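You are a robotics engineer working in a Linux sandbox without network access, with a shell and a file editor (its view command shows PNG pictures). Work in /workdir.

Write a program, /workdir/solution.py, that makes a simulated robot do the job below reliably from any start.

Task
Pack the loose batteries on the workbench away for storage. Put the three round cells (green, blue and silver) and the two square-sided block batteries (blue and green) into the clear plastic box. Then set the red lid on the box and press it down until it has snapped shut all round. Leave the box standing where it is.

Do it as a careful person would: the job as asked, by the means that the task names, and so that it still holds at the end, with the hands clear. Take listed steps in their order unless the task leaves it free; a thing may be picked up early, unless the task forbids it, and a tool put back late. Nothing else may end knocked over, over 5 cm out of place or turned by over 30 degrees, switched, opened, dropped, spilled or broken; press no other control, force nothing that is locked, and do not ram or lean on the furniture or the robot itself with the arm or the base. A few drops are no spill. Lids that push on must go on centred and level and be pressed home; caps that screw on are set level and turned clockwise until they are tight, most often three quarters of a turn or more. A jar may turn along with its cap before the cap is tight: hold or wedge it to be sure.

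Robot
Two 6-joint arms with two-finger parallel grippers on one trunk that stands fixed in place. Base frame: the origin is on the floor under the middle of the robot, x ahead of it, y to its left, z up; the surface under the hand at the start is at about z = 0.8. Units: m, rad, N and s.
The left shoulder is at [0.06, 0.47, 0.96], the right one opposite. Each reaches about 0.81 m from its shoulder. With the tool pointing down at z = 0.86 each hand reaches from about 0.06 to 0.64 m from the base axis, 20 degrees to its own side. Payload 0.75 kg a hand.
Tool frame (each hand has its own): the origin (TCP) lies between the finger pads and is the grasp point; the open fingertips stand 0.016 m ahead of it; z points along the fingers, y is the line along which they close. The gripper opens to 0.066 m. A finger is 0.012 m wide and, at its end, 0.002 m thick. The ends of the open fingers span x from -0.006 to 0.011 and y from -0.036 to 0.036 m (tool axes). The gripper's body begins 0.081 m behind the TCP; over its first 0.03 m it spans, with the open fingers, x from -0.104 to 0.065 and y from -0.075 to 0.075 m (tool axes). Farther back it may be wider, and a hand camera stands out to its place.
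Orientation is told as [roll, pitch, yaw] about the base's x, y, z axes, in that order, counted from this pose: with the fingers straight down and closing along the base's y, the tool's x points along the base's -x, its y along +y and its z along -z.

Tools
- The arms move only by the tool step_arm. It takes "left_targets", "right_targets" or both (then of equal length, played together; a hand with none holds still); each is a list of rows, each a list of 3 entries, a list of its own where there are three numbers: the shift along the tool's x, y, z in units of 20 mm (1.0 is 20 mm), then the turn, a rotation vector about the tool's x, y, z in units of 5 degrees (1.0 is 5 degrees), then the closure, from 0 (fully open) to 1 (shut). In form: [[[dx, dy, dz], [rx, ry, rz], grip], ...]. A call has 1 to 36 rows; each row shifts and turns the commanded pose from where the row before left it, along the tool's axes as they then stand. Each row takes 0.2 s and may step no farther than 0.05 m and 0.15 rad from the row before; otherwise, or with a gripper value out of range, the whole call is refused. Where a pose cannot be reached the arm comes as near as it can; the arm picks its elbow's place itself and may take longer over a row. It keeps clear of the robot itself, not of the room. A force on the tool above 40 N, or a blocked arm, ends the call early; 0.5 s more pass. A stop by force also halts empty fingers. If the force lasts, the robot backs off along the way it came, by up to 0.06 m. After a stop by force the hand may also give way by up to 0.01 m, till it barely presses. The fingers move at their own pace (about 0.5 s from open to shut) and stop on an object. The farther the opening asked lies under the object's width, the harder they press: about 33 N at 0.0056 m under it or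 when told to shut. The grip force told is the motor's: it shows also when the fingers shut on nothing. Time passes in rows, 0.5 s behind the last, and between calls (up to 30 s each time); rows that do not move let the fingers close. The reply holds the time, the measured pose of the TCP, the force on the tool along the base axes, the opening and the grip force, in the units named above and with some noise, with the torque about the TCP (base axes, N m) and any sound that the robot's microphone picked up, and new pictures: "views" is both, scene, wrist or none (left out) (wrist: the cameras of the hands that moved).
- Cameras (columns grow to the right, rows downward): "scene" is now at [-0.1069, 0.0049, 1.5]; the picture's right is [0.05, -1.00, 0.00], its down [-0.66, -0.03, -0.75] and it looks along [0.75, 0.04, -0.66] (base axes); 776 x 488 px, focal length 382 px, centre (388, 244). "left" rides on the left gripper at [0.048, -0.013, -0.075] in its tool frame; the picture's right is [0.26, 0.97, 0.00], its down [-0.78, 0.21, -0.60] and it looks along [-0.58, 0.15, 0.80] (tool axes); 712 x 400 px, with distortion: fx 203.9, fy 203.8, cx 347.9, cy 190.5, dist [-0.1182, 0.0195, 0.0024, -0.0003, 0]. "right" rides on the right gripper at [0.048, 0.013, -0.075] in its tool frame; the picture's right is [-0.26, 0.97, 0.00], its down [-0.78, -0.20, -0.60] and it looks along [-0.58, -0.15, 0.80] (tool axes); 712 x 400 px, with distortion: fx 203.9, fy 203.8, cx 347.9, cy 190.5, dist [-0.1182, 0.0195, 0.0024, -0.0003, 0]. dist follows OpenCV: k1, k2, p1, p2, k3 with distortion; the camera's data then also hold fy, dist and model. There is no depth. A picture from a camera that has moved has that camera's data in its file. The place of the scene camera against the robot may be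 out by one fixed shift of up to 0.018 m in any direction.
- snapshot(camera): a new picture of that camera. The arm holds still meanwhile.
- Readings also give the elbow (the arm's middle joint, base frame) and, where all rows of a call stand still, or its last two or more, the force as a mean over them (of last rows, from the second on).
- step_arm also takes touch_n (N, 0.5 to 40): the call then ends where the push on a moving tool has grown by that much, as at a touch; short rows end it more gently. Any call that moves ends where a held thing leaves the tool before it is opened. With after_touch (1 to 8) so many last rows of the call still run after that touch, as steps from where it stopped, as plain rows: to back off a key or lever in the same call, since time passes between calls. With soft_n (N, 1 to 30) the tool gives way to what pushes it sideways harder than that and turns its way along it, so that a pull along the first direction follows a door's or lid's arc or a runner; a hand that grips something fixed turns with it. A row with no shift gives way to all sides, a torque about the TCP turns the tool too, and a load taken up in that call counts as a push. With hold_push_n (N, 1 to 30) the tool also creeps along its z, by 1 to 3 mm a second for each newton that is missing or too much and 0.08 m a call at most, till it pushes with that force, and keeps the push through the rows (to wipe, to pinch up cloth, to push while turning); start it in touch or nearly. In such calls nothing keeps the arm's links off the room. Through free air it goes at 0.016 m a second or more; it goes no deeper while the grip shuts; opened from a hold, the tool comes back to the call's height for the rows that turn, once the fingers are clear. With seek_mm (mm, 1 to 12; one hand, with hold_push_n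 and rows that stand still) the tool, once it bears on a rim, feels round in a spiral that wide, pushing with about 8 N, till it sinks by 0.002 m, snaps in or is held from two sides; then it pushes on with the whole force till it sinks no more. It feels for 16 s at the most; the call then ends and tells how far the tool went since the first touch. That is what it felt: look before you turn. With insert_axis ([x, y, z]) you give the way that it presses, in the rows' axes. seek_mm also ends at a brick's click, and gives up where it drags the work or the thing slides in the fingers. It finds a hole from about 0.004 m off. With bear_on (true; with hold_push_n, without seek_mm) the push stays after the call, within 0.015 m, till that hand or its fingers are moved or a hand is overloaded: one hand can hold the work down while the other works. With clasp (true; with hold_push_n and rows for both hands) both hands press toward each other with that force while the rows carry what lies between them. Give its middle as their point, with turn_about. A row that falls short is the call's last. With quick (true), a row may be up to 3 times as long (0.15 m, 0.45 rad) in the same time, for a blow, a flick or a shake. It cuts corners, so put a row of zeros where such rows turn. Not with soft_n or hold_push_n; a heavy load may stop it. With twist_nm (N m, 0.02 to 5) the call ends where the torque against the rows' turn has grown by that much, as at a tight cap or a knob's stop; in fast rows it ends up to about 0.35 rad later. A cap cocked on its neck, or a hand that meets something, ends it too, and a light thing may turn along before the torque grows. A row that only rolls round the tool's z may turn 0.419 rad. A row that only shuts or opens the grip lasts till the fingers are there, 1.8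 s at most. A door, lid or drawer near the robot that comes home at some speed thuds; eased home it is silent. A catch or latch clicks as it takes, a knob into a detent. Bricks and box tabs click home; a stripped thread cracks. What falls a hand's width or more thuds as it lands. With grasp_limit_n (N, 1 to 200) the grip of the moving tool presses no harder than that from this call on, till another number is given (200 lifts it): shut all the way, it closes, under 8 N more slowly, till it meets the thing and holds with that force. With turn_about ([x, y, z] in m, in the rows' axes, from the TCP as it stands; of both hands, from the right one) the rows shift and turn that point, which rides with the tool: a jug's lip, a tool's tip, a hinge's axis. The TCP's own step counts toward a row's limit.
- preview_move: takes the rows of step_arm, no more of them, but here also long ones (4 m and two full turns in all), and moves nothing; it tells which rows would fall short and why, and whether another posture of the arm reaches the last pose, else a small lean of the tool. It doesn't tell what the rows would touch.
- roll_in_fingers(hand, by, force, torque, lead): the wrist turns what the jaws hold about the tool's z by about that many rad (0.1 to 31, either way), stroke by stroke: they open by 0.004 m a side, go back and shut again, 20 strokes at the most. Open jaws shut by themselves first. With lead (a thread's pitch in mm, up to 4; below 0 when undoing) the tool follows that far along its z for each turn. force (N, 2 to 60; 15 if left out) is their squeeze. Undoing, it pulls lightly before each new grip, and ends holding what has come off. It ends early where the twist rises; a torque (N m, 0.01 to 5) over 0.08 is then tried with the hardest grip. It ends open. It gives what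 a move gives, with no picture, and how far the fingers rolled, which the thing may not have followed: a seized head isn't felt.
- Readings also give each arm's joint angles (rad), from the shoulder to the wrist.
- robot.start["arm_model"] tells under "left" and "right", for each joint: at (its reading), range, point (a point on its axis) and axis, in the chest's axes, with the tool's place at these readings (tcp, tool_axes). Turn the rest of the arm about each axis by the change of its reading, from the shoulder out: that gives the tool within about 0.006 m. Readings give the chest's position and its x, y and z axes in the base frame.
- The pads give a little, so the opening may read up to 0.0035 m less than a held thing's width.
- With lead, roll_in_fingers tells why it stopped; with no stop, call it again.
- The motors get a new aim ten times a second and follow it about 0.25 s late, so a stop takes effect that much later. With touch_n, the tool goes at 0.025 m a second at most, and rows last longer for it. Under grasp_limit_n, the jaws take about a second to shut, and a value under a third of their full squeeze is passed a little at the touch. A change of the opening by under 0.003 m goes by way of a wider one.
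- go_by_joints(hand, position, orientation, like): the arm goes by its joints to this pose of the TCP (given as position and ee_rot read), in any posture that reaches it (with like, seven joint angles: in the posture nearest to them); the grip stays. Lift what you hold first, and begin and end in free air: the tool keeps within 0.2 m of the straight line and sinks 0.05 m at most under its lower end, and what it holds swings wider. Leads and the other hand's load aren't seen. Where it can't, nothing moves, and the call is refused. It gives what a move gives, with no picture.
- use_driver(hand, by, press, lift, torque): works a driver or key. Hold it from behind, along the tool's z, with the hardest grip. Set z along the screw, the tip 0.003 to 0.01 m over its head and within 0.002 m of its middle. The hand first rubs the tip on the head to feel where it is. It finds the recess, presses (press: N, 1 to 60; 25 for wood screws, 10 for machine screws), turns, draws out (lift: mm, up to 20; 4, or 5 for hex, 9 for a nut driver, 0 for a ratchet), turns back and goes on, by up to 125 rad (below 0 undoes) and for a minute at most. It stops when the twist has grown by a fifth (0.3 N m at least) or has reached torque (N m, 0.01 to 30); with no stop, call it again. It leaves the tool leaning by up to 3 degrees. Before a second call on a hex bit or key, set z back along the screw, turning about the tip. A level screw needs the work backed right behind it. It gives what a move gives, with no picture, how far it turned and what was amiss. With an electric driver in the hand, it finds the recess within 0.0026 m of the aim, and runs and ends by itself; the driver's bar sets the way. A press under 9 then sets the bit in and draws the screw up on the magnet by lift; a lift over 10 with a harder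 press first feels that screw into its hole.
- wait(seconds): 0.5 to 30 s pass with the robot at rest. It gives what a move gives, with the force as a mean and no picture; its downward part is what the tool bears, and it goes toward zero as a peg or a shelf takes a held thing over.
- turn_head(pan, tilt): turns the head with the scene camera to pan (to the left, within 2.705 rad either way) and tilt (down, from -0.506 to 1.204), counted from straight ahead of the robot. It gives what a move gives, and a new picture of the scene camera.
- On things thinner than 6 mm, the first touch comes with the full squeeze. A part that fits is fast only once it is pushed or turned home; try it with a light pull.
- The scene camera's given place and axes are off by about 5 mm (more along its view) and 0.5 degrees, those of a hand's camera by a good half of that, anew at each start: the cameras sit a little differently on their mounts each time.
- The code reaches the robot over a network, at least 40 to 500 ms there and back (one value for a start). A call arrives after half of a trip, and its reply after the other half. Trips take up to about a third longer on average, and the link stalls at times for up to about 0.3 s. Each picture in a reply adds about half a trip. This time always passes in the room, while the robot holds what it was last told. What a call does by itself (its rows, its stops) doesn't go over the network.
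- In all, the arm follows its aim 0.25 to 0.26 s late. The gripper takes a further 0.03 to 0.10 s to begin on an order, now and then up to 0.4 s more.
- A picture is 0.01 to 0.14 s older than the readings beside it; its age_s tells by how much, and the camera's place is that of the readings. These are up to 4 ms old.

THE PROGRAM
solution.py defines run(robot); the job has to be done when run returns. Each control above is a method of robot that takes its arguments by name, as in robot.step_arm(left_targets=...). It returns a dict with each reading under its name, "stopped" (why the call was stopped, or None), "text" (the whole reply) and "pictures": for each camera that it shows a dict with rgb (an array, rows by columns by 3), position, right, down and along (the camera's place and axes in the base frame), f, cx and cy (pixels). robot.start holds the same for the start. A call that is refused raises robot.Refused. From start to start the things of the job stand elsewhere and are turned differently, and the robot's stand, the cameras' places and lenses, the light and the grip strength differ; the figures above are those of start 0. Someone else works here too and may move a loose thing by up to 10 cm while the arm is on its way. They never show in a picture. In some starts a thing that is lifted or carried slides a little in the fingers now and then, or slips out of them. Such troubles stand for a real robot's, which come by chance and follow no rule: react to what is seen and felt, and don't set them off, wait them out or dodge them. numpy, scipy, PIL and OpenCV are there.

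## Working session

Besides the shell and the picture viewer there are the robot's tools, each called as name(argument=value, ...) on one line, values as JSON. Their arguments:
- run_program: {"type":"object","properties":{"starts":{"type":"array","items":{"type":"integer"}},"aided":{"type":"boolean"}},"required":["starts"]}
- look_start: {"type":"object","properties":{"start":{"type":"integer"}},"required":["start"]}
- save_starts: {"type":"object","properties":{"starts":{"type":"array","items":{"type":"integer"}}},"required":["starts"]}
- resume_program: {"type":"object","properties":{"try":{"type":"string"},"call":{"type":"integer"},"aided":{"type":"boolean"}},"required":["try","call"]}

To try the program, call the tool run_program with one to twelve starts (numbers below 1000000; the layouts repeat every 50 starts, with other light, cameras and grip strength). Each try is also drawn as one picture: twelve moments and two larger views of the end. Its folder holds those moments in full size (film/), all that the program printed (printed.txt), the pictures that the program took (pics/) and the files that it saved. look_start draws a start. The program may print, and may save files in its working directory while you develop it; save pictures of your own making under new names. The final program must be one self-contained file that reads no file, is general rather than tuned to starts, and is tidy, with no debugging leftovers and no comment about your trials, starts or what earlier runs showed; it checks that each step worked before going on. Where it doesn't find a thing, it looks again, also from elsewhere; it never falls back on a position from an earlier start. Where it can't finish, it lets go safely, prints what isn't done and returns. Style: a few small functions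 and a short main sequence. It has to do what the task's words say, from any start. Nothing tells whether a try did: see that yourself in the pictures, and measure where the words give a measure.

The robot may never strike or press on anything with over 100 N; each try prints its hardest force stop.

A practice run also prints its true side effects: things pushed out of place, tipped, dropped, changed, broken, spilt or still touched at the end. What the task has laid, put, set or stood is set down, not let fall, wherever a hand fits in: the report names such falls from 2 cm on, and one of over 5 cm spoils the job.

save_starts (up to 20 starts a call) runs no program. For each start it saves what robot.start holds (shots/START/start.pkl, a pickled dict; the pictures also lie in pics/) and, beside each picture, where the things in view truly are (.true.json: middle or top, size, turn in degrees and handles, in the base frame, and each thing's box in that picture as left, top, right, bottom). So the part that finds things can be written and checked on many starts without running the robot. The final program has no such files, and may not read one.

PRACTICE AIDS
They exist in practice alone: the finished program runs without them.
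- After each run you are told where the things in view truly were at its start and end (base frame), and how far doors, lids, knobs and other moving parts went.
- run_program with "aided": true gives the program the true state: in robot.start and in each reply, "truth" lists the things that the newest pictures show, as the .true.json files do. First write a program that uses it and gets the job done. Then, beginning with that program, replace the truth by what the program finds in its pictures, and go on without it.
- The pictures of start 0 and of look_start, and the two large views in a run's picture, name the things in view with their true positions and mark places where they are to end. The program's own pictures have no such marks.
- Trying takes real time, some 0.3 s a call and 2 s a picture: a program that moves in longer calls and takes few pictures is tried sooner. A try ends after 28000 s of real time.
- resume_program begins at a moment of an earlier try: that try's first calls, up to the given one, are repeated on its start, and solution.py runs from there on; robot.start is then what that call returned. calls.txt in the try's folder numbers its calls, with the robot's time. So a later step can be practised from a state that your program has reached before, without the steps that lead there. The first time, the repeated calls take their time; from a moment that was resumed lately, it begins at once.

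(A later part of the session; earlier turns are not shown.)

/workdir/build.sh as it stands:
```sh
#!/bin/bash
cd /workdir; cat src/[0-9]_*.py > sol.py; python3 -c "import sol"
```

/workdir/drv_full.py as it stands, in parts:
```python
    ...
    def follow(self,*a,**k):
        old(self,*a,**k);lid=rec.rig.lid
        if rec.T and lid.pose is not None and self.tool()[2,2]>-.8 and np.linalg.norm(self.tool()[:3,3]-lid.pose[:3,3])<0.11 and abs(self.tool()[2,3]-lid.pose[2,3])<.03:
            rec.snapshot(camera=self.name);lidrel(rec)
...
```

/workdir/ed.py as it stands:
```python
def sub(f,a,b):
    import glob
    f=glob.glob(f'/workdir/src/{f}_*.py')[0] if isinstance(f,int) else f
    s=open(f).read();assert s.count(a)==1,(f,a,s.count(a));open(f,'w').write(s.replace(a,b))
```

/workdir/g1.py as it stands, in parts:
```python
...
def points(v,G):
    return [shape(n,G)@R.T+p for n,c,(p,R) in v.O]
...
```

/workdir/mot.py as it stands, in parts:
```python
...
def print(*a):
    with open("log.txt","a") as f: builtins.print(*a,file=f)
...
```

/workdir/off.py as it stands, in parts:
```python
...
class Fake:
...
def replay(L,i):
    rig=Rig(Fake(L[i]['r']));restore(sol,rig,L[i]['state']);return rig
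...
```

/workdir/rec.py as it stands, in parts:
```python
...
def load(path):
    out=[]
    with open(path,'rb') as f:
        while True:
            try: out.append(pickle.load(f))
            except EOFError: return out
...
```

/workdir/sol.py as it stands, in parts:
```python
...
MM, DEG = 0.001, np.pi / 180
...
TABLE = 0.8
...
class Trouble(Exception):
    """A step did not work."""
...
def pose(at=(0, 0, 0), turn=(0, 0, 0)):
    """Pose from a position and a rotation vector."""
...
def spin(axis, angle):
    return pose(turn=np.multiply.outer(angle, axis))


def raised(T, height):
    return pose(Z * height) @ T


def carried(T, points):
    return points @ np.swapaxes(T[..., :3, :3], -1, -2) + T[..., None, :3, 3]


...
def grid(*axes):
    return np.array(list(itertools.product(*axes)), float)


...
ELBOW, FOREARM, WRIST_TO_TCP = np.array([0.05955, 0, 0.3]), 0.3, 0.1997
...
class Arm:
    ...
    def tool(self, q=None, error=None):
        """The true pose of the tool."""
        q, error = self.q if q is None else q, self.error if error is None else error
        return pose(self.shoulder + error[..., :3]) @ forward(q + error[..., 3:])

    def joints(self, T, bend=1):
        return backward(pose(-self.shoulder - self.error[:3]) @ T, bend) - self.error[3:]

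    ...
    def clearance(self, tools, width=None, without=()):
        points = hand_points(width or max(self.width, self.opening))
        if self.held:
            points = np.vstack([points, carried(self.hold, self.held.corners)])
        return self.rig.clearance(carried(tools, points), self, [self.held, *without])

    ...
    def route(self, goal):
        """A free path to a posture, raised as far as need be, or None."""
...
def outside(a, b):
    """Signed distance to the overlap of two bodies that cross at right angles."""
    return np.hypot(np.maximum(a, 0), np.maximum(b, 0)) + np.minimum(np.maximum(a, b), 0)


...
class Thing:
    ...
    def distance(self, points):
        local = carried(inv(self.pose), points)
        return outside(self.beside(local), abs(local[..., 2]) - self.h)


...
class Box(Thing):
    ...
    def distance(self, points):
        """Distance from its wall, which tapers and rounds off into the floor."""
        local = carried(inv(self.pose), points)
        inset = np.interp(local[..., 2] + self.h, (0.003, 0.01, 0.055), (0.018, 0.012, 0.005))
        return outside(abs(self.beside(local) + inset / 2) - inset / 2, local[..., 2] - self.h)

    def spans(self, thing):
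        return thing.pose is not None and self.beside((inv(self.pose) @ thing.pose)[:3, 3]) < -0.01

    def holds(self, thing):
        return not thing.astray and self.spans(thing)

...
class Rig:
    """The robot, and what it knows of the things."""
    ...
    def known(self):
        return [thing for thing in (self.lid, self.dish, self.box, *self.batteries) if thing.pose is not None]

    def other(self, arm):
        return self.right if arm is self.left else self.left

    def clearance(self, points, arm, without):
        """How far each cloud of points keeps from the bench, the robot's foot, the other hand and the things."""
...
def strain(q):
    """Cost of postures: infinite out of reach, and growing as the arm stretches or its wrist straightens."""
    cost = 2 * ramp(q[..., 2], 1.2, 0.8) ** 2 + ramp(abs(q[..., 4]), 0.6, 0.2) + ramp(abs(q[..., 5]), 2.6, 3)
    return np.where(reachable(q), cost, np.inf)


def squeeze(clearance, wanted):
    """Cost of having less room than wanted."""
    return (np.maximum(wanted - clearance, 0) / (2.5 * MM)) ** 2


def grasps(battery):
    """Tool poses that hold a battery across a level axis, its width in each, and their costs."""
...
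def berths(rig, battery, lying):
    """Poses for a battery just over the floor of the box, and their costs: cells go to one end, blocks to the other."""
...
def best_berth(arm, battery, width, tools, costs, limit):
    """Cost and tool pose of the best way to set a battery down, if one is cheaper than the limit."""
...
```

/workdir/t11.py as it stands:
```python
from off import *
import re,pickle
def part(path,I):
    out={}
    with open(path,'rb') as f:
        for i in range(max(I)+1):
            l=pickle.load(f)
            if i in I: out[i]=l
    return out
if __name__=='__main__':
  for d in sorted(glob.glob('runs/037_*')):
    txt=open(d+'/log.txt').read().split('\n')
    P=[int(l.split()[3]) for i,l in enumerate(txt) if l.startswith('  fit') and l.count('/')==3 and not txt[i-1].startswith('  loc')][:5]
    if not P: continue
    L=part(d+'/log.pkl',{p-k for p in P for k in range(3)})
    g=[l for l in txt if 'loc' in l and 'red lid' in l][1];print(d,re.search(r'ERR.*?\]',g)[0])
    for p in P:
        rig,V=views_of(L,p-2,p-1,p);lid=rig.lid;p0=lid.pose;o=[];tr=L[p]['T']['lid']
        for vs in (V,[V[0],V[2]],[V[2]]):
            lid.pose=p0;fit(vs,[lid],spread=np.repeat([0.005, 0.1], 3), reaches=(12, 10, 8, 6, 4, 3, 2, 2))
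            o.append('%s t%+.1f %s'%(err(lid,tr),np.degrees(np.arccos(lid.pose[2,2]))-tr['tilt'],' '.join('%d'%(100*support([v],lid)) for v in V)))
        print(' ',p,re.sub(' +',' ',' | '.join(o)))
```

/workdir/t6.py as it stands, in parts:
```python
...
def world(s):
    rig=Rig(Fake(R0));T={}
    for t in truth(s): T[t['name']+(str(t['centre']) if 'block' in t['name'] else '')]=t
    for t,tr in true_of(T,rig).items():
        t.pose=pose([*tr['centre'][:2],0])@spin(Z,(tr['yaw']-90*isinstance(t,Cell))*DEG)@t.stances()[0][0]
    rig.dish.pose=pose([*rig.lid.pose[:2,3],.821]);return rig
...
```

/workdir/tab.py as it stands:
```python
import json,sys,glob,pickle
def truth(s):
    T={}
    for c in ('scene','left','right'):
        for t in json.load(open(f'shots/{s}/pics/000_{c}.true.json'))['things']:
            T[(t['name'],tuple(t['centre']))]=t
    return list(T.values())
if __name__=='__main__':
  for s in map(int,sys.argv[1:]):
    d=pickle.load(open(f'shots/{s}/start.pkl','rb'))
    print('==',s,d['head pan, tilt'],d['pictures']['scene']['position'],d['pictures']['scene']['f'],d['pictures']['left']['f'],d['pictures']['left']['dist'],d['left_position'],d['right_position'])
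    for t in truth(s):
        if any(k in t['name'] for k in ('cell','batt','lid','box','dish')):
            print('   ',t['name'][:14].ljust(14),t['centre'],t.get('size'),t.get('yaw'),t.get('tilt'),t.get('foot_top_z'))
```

View /workdir/v/m.png

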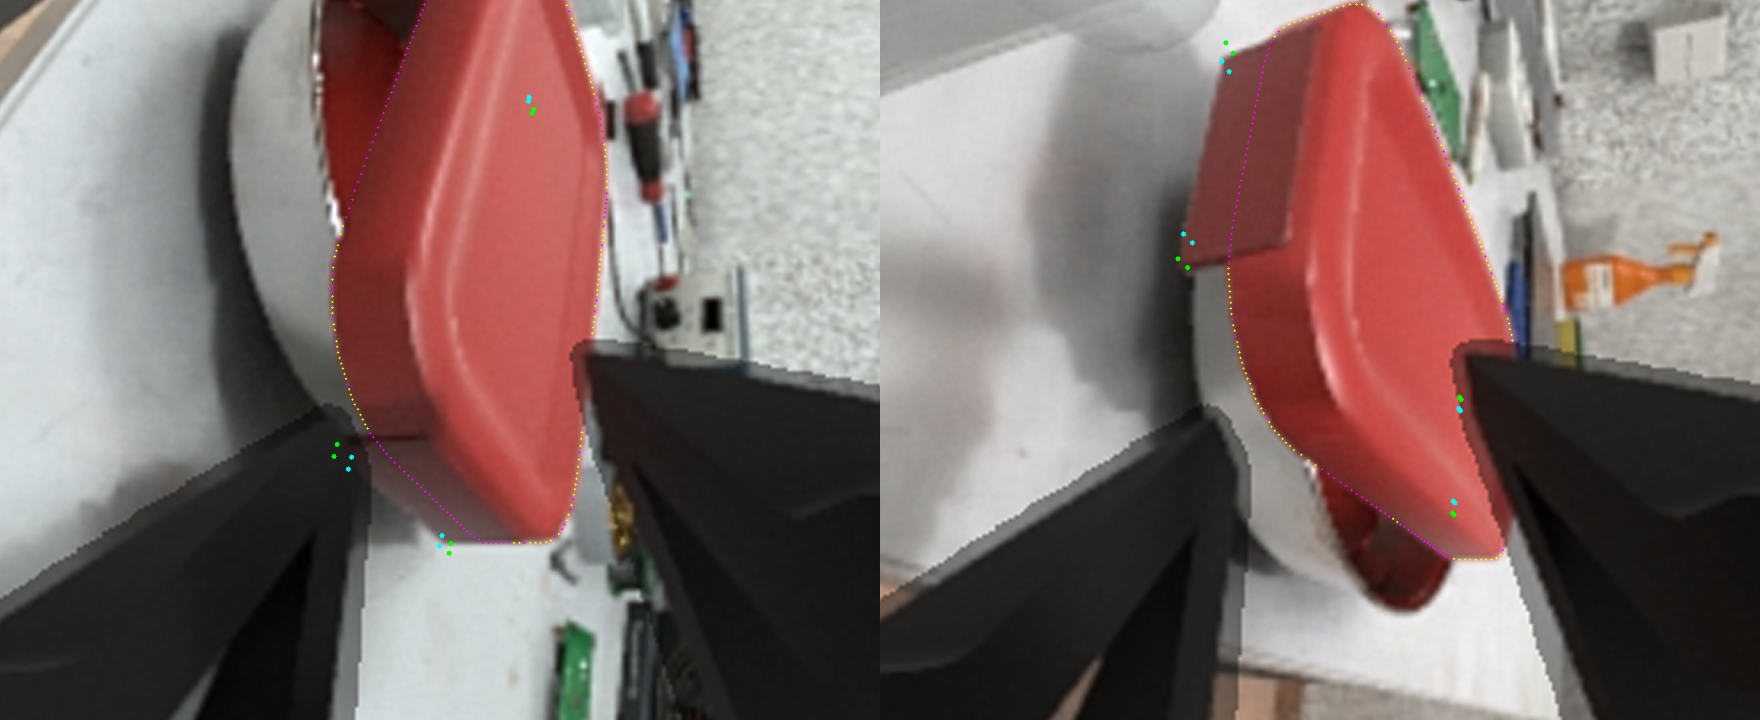

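```bash
cd /workdir && cat t6.py t10.py; cat > t17.py <<'E'
from t11 import *
L=part('runs/046_start54/log.pkl',set(range(36,53)))
print([(i,l['cam'][0],l['n']) for i,l in L.items()])
for p in (37,50):
    rig=replay(L,p);b=rig.batteries[4];print(b.name,b.pose[:3,3],[rig.box.holds(x) for x in rig.batteries])
    print([(a.name,a.tool()[:3,3]) for a in rig.arms])
    tools, widths, gc = grasps(b);places, pc = berths(rig, b, b.pose);print(len(places))
    for arm in rig.arms:
        q=arm.joints(tools);c=gc+strain(q)+.1*strain(arm.joints(raised(tools,HOVER)))
        for k in np.argsort(c)[:4]:
            if c[k]<np.inf: print(arm.name,k,round(c[k],1),arm.clearance(tools[k],widths[k]+.018,[b]),best_berth(arm,b,widths[k],places@inv(b.pose)@tools[k],pc,1000)[0])
E
python3 t17.py
```

```text
from off import *
from tab import truth
R0=load('runs/017_start1/log.pkl')[0]['r']
def world(s):
    rig=Rig(Fake(R0));T={}
    for t in truth(s): T[t['name']+(str(t['centre']) if 'block' in t['name'] else '')]=t
    for t,tr in true_of(T,rig).items():
        t.pose=pose([*tr['centre'][:2],0])@spin(Z,(tr['yaw']-90*isinstance(t,Cell))*DEG)@t.stances()[0][0]
    rig.dish.pose=pose([*rig.lid.pose[:2,3],.821]);return rig
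if __name__=='__main__':
  for s in range(20):
    rig=world(s);out=[];t0=time.time()
    for b in rig.batteries:
        try: a,g,w,e=plan_packing(rig,b)
        except Trouble: out.append('FAIL');continue
        c=[a.clearance(g,w+.018,b),a.clearance(e,w+.005,b)];b.pose=raised(e@inv(g)@b.pose,-.003);p=(inv(rig.box.pose)@b.pose)[:2,3]*1e3
        out.append('%s L%d (%d,%d) c%d,%d q%.1f,%.1f'%(a.name[0],np.degrees(np.arccos(-g[2,2])),*p.round(),c[0]*1e3,c[1]*1e3,a.joints(g)[2],a.joints(e)[2]))
    print(s,'|'.join(out),'%.0fs'%(time.time()-t0))
from t6 import *
rng=np.random.default_rng(0)
for s in map(int,sys.argv[1:]) if sys.argv[1:] else range(20):
    rig=world(s);out=[];t0=time.time()
    for a in rig.arms: a.q=np.array([0.2*a.side,-.5,2.1,0,1.2,0])
    for b in rig.batteries:
        try: a,g,w=plan_grasp(rig,b)
        except Trouble: out.append('FAIL');continue
        P,C=berths(rig,b,b.pose);cost,e=best_berth(a,b,w,P@inv(b.pose)@g,C,60)
        c=[a.clearance(g,w+.018,[b]),a.clearance(e,w+.005,[b])];b.pose=raised(e@inv(g)@b.pose,-.003);p=(inv(rig.box.pose)@b.pose)[:2,3]*1e3
        out.append('%s L%d (%d,%d) c%d,%d q%.1f,%.1f $%.0f'%(a.name[0],np.degrees(np.arccos(-g[2,2])),*p.round(),c[0]*1e3,c[1]*1e3,a.joints(g)[2],a.joints(e)[2],cost))
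    print(s,'|'.join(out),'%.0fs'%(time.time()-t0),flush=True)
[(36, 'l', 149), (37, 's', 151), (38, 'l', 155), (39, 's', 157), (40, 'l', 161), (41, 'l', 164), (42, 'r', 169), (43, 'r', 173), (44, 's', 177), (45, 'l', 180), (46, 's', 182), (47, 'l', 195), (48, 's', 197), (49, 'l', 205), (50, 's', 207), (51, 'r', 211), (52, 's', 213)]
green block [ 0.56 -0.07  0.82] [np.False_, np.True_, np.True_, np.True_, np.False_]
[('left', array([0.4 , 0.05, 0.95])), ('right', array([ 0.32, -0.53,  1.05]))]
608
right 41 0.9 0.01901731136199317 1000
right 48 1.8 0.0007954893817684501 67.60242887703262
right 42 1.8 0.011738940983968604 1000
right 47 2.3 -0.0057357280048850705 27.585518057137605
green block [ 0.56 -0.07  0.82] [np.True_, np.True_, np.True_, np.True_, np.False_]
[('left', array([0.4 , 0.05, 0.95])), ('right', array([ 0.32, -0.53,  1.05]))]
258
right 41 0.9 0.01901731136199317 1000
right 48 1.8 0.0007954893817684501 199.65990489781166
right 42 1.8 0.011738940983968604 1000
right 47 2.3 -0.0057357280048850705 38.580948502709084
```

```bash
cd /workdir && python3 - <<'E'
from ed import sub
sub(1,'''    """Joint angles for a pose from the shoulder, with the wrist bent to the side `bend` (1 or -1)."""''',
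'''    """Joint angles for a pose from the shoulder, with the wrist bent to the side `bend` (1 or -1).

    A pose that is too far off is fallen short of, so that the elbow stays bent.
    """''')
sub(1,"norm(ELBOW) + FOREARM - 1e-6)","norm(ELBOW) + FOREARM - 0.009)")
sub(8,'''        outward = corner * [np.cos(angle), np.sin(angle), 0]
        self.heading = np.arctan2(-outward[1], -outward[0])
''','''        self.heading = np.arctan2(-corner[1] * np.sin(angle), -corner[0] * np.cos(angle))
        clear_of_tab = (angle + 82 * DEG) / 3
        outward = corner * [np.cos(clear_of_tab), np.sin(clear_of_tab), 0]
''')
sub(5,'''        other = carried(inv(self.other(arm).tool()), points)
        gaps = [points[..., 2] - TABLE + 0.006,
                outside(points[..., 0] - 0.19, points[..., 2] - 0.84),
                outside(norm(other[..., :2], axis=-1) - np.clip(0.04 - other[..., 2], 0, 0.12), other[..., 2] - 0.02)]
        gaps += [thing.distance(points) for thing in self.known() if thing not in without]
''','''        gaps = [points[..., 2] - TABLE + 0.006, outside(points[..., 0] - 0.19, points[..., 2] - 0.84)]
        gaps += [thing.distance(points) for thing in (self.other(arm), *self.known()) if thing not in without]
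''')
sub(2,'''    def clearance(self, tools''','''    def distance(self, points):
        """Rough distance of points from the hand."""
        x, y, z = np.moveaxis(carried(inv(self.tool()), points), -1, 0)
        return outside(np.hypot(x, y) - np.clip(0.04 - z, 0, 0.12), z - 0.02)

    def clearance(self, tools''')
sub(7,"harmless = [other for other in arm.rig.batteries if other is battery or isinstance(other, Cell)]","harmless = [battery, *arm.rig.arms, *(other for other in arm.rig.batteries if isinstance(other, Cell))]")
sub(7,"arm.clearance(tool, width + 0.018, [battery])","arm.clearance(tool, width + 0.018, [battery, *rig.arms])")
sub(2,'''        """A free path to a posture, raised as far as need be, or None."""
        count = 2 + int(max(abs(goal - self.q) * [5, 5, 4, 2, 2, 1]) / 0.25)
        share = np.r_[0, 0, np.linspace(0, 1, count), 1, 1, 1]
        arch = np.r_[1 / 3, 2 / 3, np.ones(count), 2 / 3, 1 / 3, 0]
        for lift in (0, 0.015, 0.03, 0.06, 0.1, 0.15, 0.2):
            path = self.q + np.outer(share, goal - self.q)
            path[:, :3] = self.joints(pose(np.outer(arch * lift, Z)) @ self.tool(path))[:, :3]
            if self.clearance(self.tool(path[2:-3])).min() > 0.015:
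                return path if lift else path[3:-3]
        return None
''','''        """A free path to a posture, kept as low as can be. From a tight spot it need only get no tighter."""
        count = 2 + int(max(abs(goal - self.q) * [5, 5, 4, 2, 2, 1]) / 0.25)
        path = self.q + np.outer(np.r_[0, 0, np.linspace(0, 1, count), 1, 1, 1], goal - self.q)
        tools, arch = self.tool(path), np.r_[1 / 3, 2 / 3, np.ones(count), 2 / 3, 1 / 3, 0]
        for room, lift in grid((0.015, self.clearance(tools[0]) - MM), np.arange(0, 0.25, 0.015)):
            rise = arch * np.maximum(tools[:, 2, 3].min() + lift - tools[:, 2, 3], 0)
            path[:, :3] = self.joints(pose(np.outer(rise, Z)) @ tools)[:, :3]
            if self.clearance(self.tool(path[2:-3])).min() > room:
                return path[3 * (rise[0] == 0):len(path) - 3 * (rise[-2] == 0)]
        raise Trouble(f"the {self.name} arm has no free way")
''')
sub(2,'''        path = self.route(goal)
        if path is None:
            raise Trouble(f"the {self.name} arm has no free way")
        self.follow(path)
''','''        self.follow(self.route(goal))
''')
E
./build.sh; cat > t18.py <<'E'
from off import *
import pickle
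for d in sorted(glob.glob('shots/*'),key=lambda d:int(d[6:])):
    r=pickle.load(open(d+'/start.pkl','rb'));rig=Rig(Fake(r));o=[];bad=False
    for a in sorted(rig.arms,key=lambda a:-a.tool()[2,3]):
        g=np.array([0.2 * a.side, -0.5, 2.1, 0, 1.2 * np.sign(a.q[4]), 0]);c=a.clearance(a.tool())
        try: p=a.route(g);m=a.clearance(a.tool(p)).min()
        except Trouble: m=-1
        o.append((a.name[0],a.tool()[:3,3].round(2).tolist(),round(c*1e3),round(m*1e3)));a.q=g;bad|=m<.04
    if bad: print(d,*o)
E
python3 t18.py
```

```text
shots/17 ('l', [0.28, 0.07, 1.08], 10, -23) ('r', [0.33, -0.13, 1.05], 230, 237)
shots/56 ('l', [0.27, 0.1, 1.09], 21, 33) ('r', [0.34, -0.11, 1.05], 236, 237)
shots/58 ('l', [0.28, 0.07, 1.08], 11, -18) ('r', [0.33, -0.14, 1.05], 229, 237)
shots/62 ('r', [0.27, -0.1, 1.09], 12, 28) ('l', [0.27, 0.11, 1.07], 227, 234)
shots/64 ('l', [0.3, 0.19, 1.1], 22, 38) ('r', [0.29, -0.03, 1.05], 210, 224)
shots/65 ('l', [0.31, 0.18, 1.12], 13, 30) ('r', [0.29, -0.04, 1.04], 209, 222)
shots/113 ('r', [0.27, -0.11, 1.09], -16, 0) ('l', [0.28, 0.07, 1.09], 251, 237)
```

```bash
cd /workdir && cat > t19.py <<'E'
from off import *
import pickle
r=pickle.load(open('shots/58/start.pkl','rb'));rig=Rig(Fake(r));a=rig.left
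g=np.array([0.2 * a.side, -0.5, 2.1, 0, 1.2 * np.sign(a.q[4]), 0]);p=a.route(g);print(a.q);print(np.c_[p,a.tool(p)[:,:3,3],a.clearance(a.tool(p))*1e3][:8])
E
python3 t19.py
```

```text
[-1.07  0.4   0.94  0.    1.81 -1.06]
[[ -1.07   0.52   0.54   0.     1.81  -1.06   0.31   0.02   1.14 -18.07]
 [ -1.07   0.45   0.54   0.     1.81  -1.06   0.3    0.03   1.18   0.28]
 [ -1.07   0.39   0.54   0.     1.81  -1.06   0.3    0.04   1.21  18.99]
 [ -1.02   0.38   0.54   0.     1.79  -1.02   0.32   0.05   1.21  28.47]
 [ -0.97   0.37   0.54   0.     1.77  -0.98   0.34   0.06   1.22  40.49]
 [ -0.92   0.36   0.54   0.     1.74  -0.94   0.36   0.08   1.23  52.93]
 [ -0.87   0.35   0.54   0.     1.72  -0.9    0.38   0.09   1.24  67.13]
 [ -0.82   0.34   0.54   0.     1.7   -0.86   0.4    0.11   1.24  83.59]]
```

```bash
cd /workdir && python3 - <<'E'
from ed import sub
sub(2,"outside(np.hypot(x, y) - np.clip(0.04 - z, 0, 0.12), z - 0.02)","outside(outside(abs(x + 0.025) - 0.01, abs(y)) - np.clip(0.05 - z, 0, 0.08), z - 0.02)")
sub(2,'''        path = self.q + np.outer(np.r_[0, 0, np.linspace(0, 1, count), 1, 1, 1], goal - self.q)
        tools, arch = self.tool(path), np.r_[1 / 3, 2 / 3, np.ones(count), 2 / 3, 1 / 3, 0]
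        for room, lift in grid((0.015, self.clearance(tools[0]) - MM), np.arange(0, 0.25, 0.015)):
            rise = arch * np.maximum(tools[:, 2, 3].min() + lift - tools[:, 2, 3], 0)
            path[:, :3] = self.joints(pose(np.outer(rise, Z)) @ tools)[:, :3]
''','''        direct = self.q + np.outer(np.r_[0, 0, np.linspace(0, 1, count), 1, 1, 1], goal - self.q)
        tools, arch = self.tool(direct), np.r_[1 / 3, 2 / 3, np.ones(count), 2 / 3, 1 / 3, 0]
        for room, lift in grid((0.015, self.clearance(tools[0]) - 0.005), np.arange(0, 0.25, 0.015)):
            rise = arch * np.maximum(tools[:, 2, 3].min() + lift - tools[:, 2, 3], 0)
            path = np.c_[self.joints(pose(np.outer(rise, Z)) @ tools)[:, :3], direct[:, 3:]]
            pitch = (path - direct)[:, 1:3].sum(1)
            path[:, 4] = np.clip(path[:, 4] - pitch * np.cos(path[:, 3]), *((0.2, 2.15) if goal[4] > 0 else (-1.79, -0.2)))
''')
E
./build.sh; python3 t18.py
```

```text
(no output)
```

```bash
cd /workdir && cat > t20.py <<'E'
from t6 import *
import os
def plan_cost(rig,battery):
    tools, widths, gc = grasps(battery);places, pc = berths(rig, battery, battery.pose);options=[]
    for arm in rig.arms:
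        q = arm.joints(tools);costs = gc + strain(q) + 0.1 * strain(arm.joints(raised(tools, HOVER)))
        options += [(cost + squeeze(arm.clearance(tool, width + 0.018, [battery,*rig.arms]), 6 * MM), arm, tool, width) for cost, tool, width in zip(costs, tools, widths) if cost < np.inf]
    best,plan=100,None;options.sort(key=lambda o:o[0])
    for cost, arm, tool, width in options:
        more, place = best_berth(arm, battery, width, places @ inv(battery.pose) @ tool, pc, best - cost)
        if place is not None: best,plan=cost+more,(arm.name[0],round(cost,1),round(more,1))
    return best,plan,[(n,round(min([o[0] for o in options if o[1].name[0]==n],default=99),1)) for n in 'lr']
def sample(seed):
    rng=np.random.default_rng(seed);s=seed%20;rig=world(s)
    for a in rig.arms: a.q=np.array([0.2*a.side,-.5,2.1,0,1.2,0])
    k=rng.integers(5);b=rig.batteries[k];far=np.sign(rig.box.pose[:3,0]@(rig.box.pose[:3,3]-rig.left.shoulder))
    for o,x in zip(rig.batteries[:k],(50,30,10,-45)):
        o.pose=rig.box.pose@pose([far*x*MM,0,(.011 if isinstance(o,Cell) else .026)-.03])@(spin(X,np.pi/2) if isinstance(o,Cell) else np.eye(4))
    p=b.pose
    while True:
        a=rng.uniform(0,7);b.pose=pose(rng.uniform(.05,.1)*np.array([np.cos(a),np.sin(a),0]))@p
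        body=carried(b.pose,b.corners);L=rig.lid.pose[0,3]
        if min(t.distance(body).min() for t in rig.known() if t is not b)>.012 and not rig.box.spans(b) and L-.1<b.pose[0,3]<L+.2: return s,rig,b
if __name__=='__main__':
  for seed in range(int(sys.argv[1]),int(sys.argv[2])):
    s,rig,b=sample(seed);t0=time.time();c,p,g=plan_cost(rig,b)
    print('%5.1f'%c,seed,s,b.name,b.pose[:2,3],'box',rig.box.pose[:2,3],p,g,'%.0fs'%(time.time()-t0),flush=True)
E
export OMP_NUM_THREADS=1 OPENBLAS_NUM_THREADS=1; (timeout 560 python3 t20.py 0 100 > /tmp/a.txt &  timeout 560 python3 t20.py 100 200 > /tmp/b.txt; wait); cat /tmp/a.txt /tmp/b.txt | wc -l; cat /tmp/a.txt /tmp/b.txt | sort -rn | head -30 | sed 's/np.float64//g'
```

```text
200
 30.6 62 2 green cell [0.54 0.07] box [0.39 0.01] ('l', (19.1), (11.5)) [('l', (8.5)), ('r', 99)] 1s
 28.3 155 15 silver cell [0.32 0.14] box [0.34 0.1 ] ('l', (27.9), (0.4)) [('l', (26.7)), ('r', (31.1))] 0s
 24.1 19 19 green cell [0.56 0.16] box [ 0.39 -0.  ] ('l', (22.1), (2.0)) [('l', (22.1)), ('r', 99)] 0s
 24.0 68 8 green cell [0.58 0.07] box [ 0.39 -0.05] ('l', (4.2), (19.7)) [('l', (3.5)), ('r', 99)] 0s
 22.8 188 8 green cell [0.53 0.01] box [ 0.39 -0.05] ('l', (2.7), (20.1)) [('l', (2.4)), ('r', (14.4))] 1s
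 21.0 40 0 green cell [0.51 0.  ] box [ 0.38 -0.02] ('l', (8.1), (12.9)) [('l', (2.0)), ('r', (2.2))] 1s
 17.5 88 8 green cell [0.52 0.02] box [ 0.39 -0.05] ('l', (3.7), (13.8)) [('l', (1.8)), ('r', (15.7))] 1s
 16.6 84 4 blue block [0.6  0.01] box [0.41 0.04] ('l', (3.4), (13.1)) [('l', (3.4)), ('r', (3.3))] 0s
 15.4 132 12 green block [ 0.6  -0.02] box [0.39 0.  ] ('r', (2.8), (12.6)) [('l', 99), ('r', (2.8))] 0s
 12.6 102 2 green cell [0.45 0.08] box [0.39 0.01] ('l', (11.6), (1.0)) [('l', (1.6)), ('r', (18.1))] 1s
  9.0 104 4 blue block [0.57 0.02] box [0.41 0.04] ('l', (5.9), (3.0)) [('l', (5.9)), ('r', (3.0))] 0s
  8.7 168 8 blue cell [0.53 0.12] box [ 0.39 -0.05] ('l', (4.6), (4.1)) [('l', (2.6)), ('r', 99)] 1s
  8.3 179 19 green block [0.59 0.06] box [ 0.39 -0.  ] ('l', (1.7), (6.6)) [('l', (1.7)), ('r', 99)] 0s
  8.2 72 12 green block [0.59 0.03] box [0.39 0.  ] ('l', (2.0), (6.2)) [('l', (2.0)), ('r', (4.8))] 0s
  6.7 166 6 green block [ 0.59 -0.05] box [0.37 0.01] ('r', (2.0), (4.7)) [('l', (4.9)), ('r', (1.8))] 0s
  6.4 86 6 green block [ 0.58 -0.05] box [0.37 0.01] ('r', (1.7), (4.7)) [('l', (4.8)), ('r', (1.6))] 0s
  6.4 32 12 green block [ 0.49 -0.02] box [0.39 0.  ] ('r', (6.0), (0.4)) [('l', (7.5)), ('r', (6.0))] 0s
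  6.4 119 19 green cell [0.54 0.07] box [ 0.39 -0.  ] ('l', (3.5), (2.9)) [('l', (1.4)), ('r', (169.8))] 0s
  6.3 122 2 green block [0.55 0.04] box [0.39 0.01] ('l', (1.7), (4.6)) [('l', (1.4)), ('r', (4.6))] 0s
  6.1 109 9 green cell [0.53 0.07] box [ 0.32 -0.05] ('l', (3.3), (2.8)) [('l', (1.2)), ('r', (6.9))] 1s
  4.4 55 15 green block [ 0.49 -0.03] box [0.34 0.1 ] ('r', (1.2), (3.1)) [('l', (2.1)), ('r', (1.0))] 0s
  4.0 124 4 green block [ 0.6  -0.13] box [0.41 0.04] ('r', (1.1), (2.9)) [('l', 99), ('r', (0.9))] 0s
  3.7 52 12 green block [ 0.48 -0.03] box [0.39 0.  ] ('r', (3.1), (0.7)) [('l', (8.8)), ('r', (3.1))] 0s
  3.7 15 15 green block [ 0.49 -0.06] box [0.34 0.1 ] ('r', (0.6), (3.1)) [('l', (2.7)), ('r', (0.5))] 0s
  3.6 49 9 silver cell [0.42 0.11] box [ 0.32 -0.05] ('l', (2.4), (1.2)) [('l', (2.4)), ('r', (8.7))] 0s
  3.3 48 8 silver cell [0.39 0.15] box [ 0.39 -0.05] ('l', (0.1), (3.3)) [('l', (0.0)), ('r', (3.3))] 0s
  3.3 148 8 silver cell [0.31 0.04] box [ 0.39 -0.05] ('l', (0.1), (3.3)) [('l', (0.1)), ('r', (2.6))] 0s
  3.3 108 8 silver cell [0.33 0.14] box [ 0.39 -0.05] ('l', (0.1), (3.3)) [('l', (0.0)), ('r', (2.2))] 0s
  2.9 136 16 green block [ 0.54 -0.09] box [ 0.34 -0.04] ('r', (0.5), (2.4)) [('l', (6.0)), ('r', (0.5))] 0s
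  2.8 17 17 blue block [0.58 0.04] box [ 0.39 -0.04] ('l', (2.0), (0.8)) [('l', (1.8)), ('r', 99)] 0s
```

```bash
cd /workdir && cat build.sh && ./build.sh && wc -l sol.py && cat full.py && ls src && cat sm.py
```

```text
#!/bin/bash
cd /workdir; cat src/[0-9]_*.py > sol.py; python3 -c "import sol"
1335 sol.py
import sys
sys.path.insert(0,'/workdir')
from drv_full import run
1_base.py
2_arm.py
3_things.py
4_sight.py
5_rig.py
6_find.py
7_pack.py
8_lid.py
9_run.py
import sys,glob,re
# summary of a batch: sm.py RUN
for d in sorted(glob.glob(f'runs/{sys.argv[1]}_start*'),key=lambda d:int(d.split('start')[1])):
    L=open(d+'/log.txt').read().split('\n');o=[]
    for l in L:
        if l.startswith('STEP'): w=l.split();o.append(f'{w[1]}{"" if w[2]=="True" else "-FAIL"}@{w[3]}')
        elif l.startswith('PRINT'): o.append('<'+l[6:90]+'>')
        elif l.startswith('  !') and 'heard' in l: o.append(l.split()[1]+':'+','.join(re.findall(r'heard: ([\w, ]+)',l)))
    b=[l for l in L if l.startswith('#L')]
    print(d[5:],*o,re.sub(' +',' ',b[-1][8:60]) if b else '')
```

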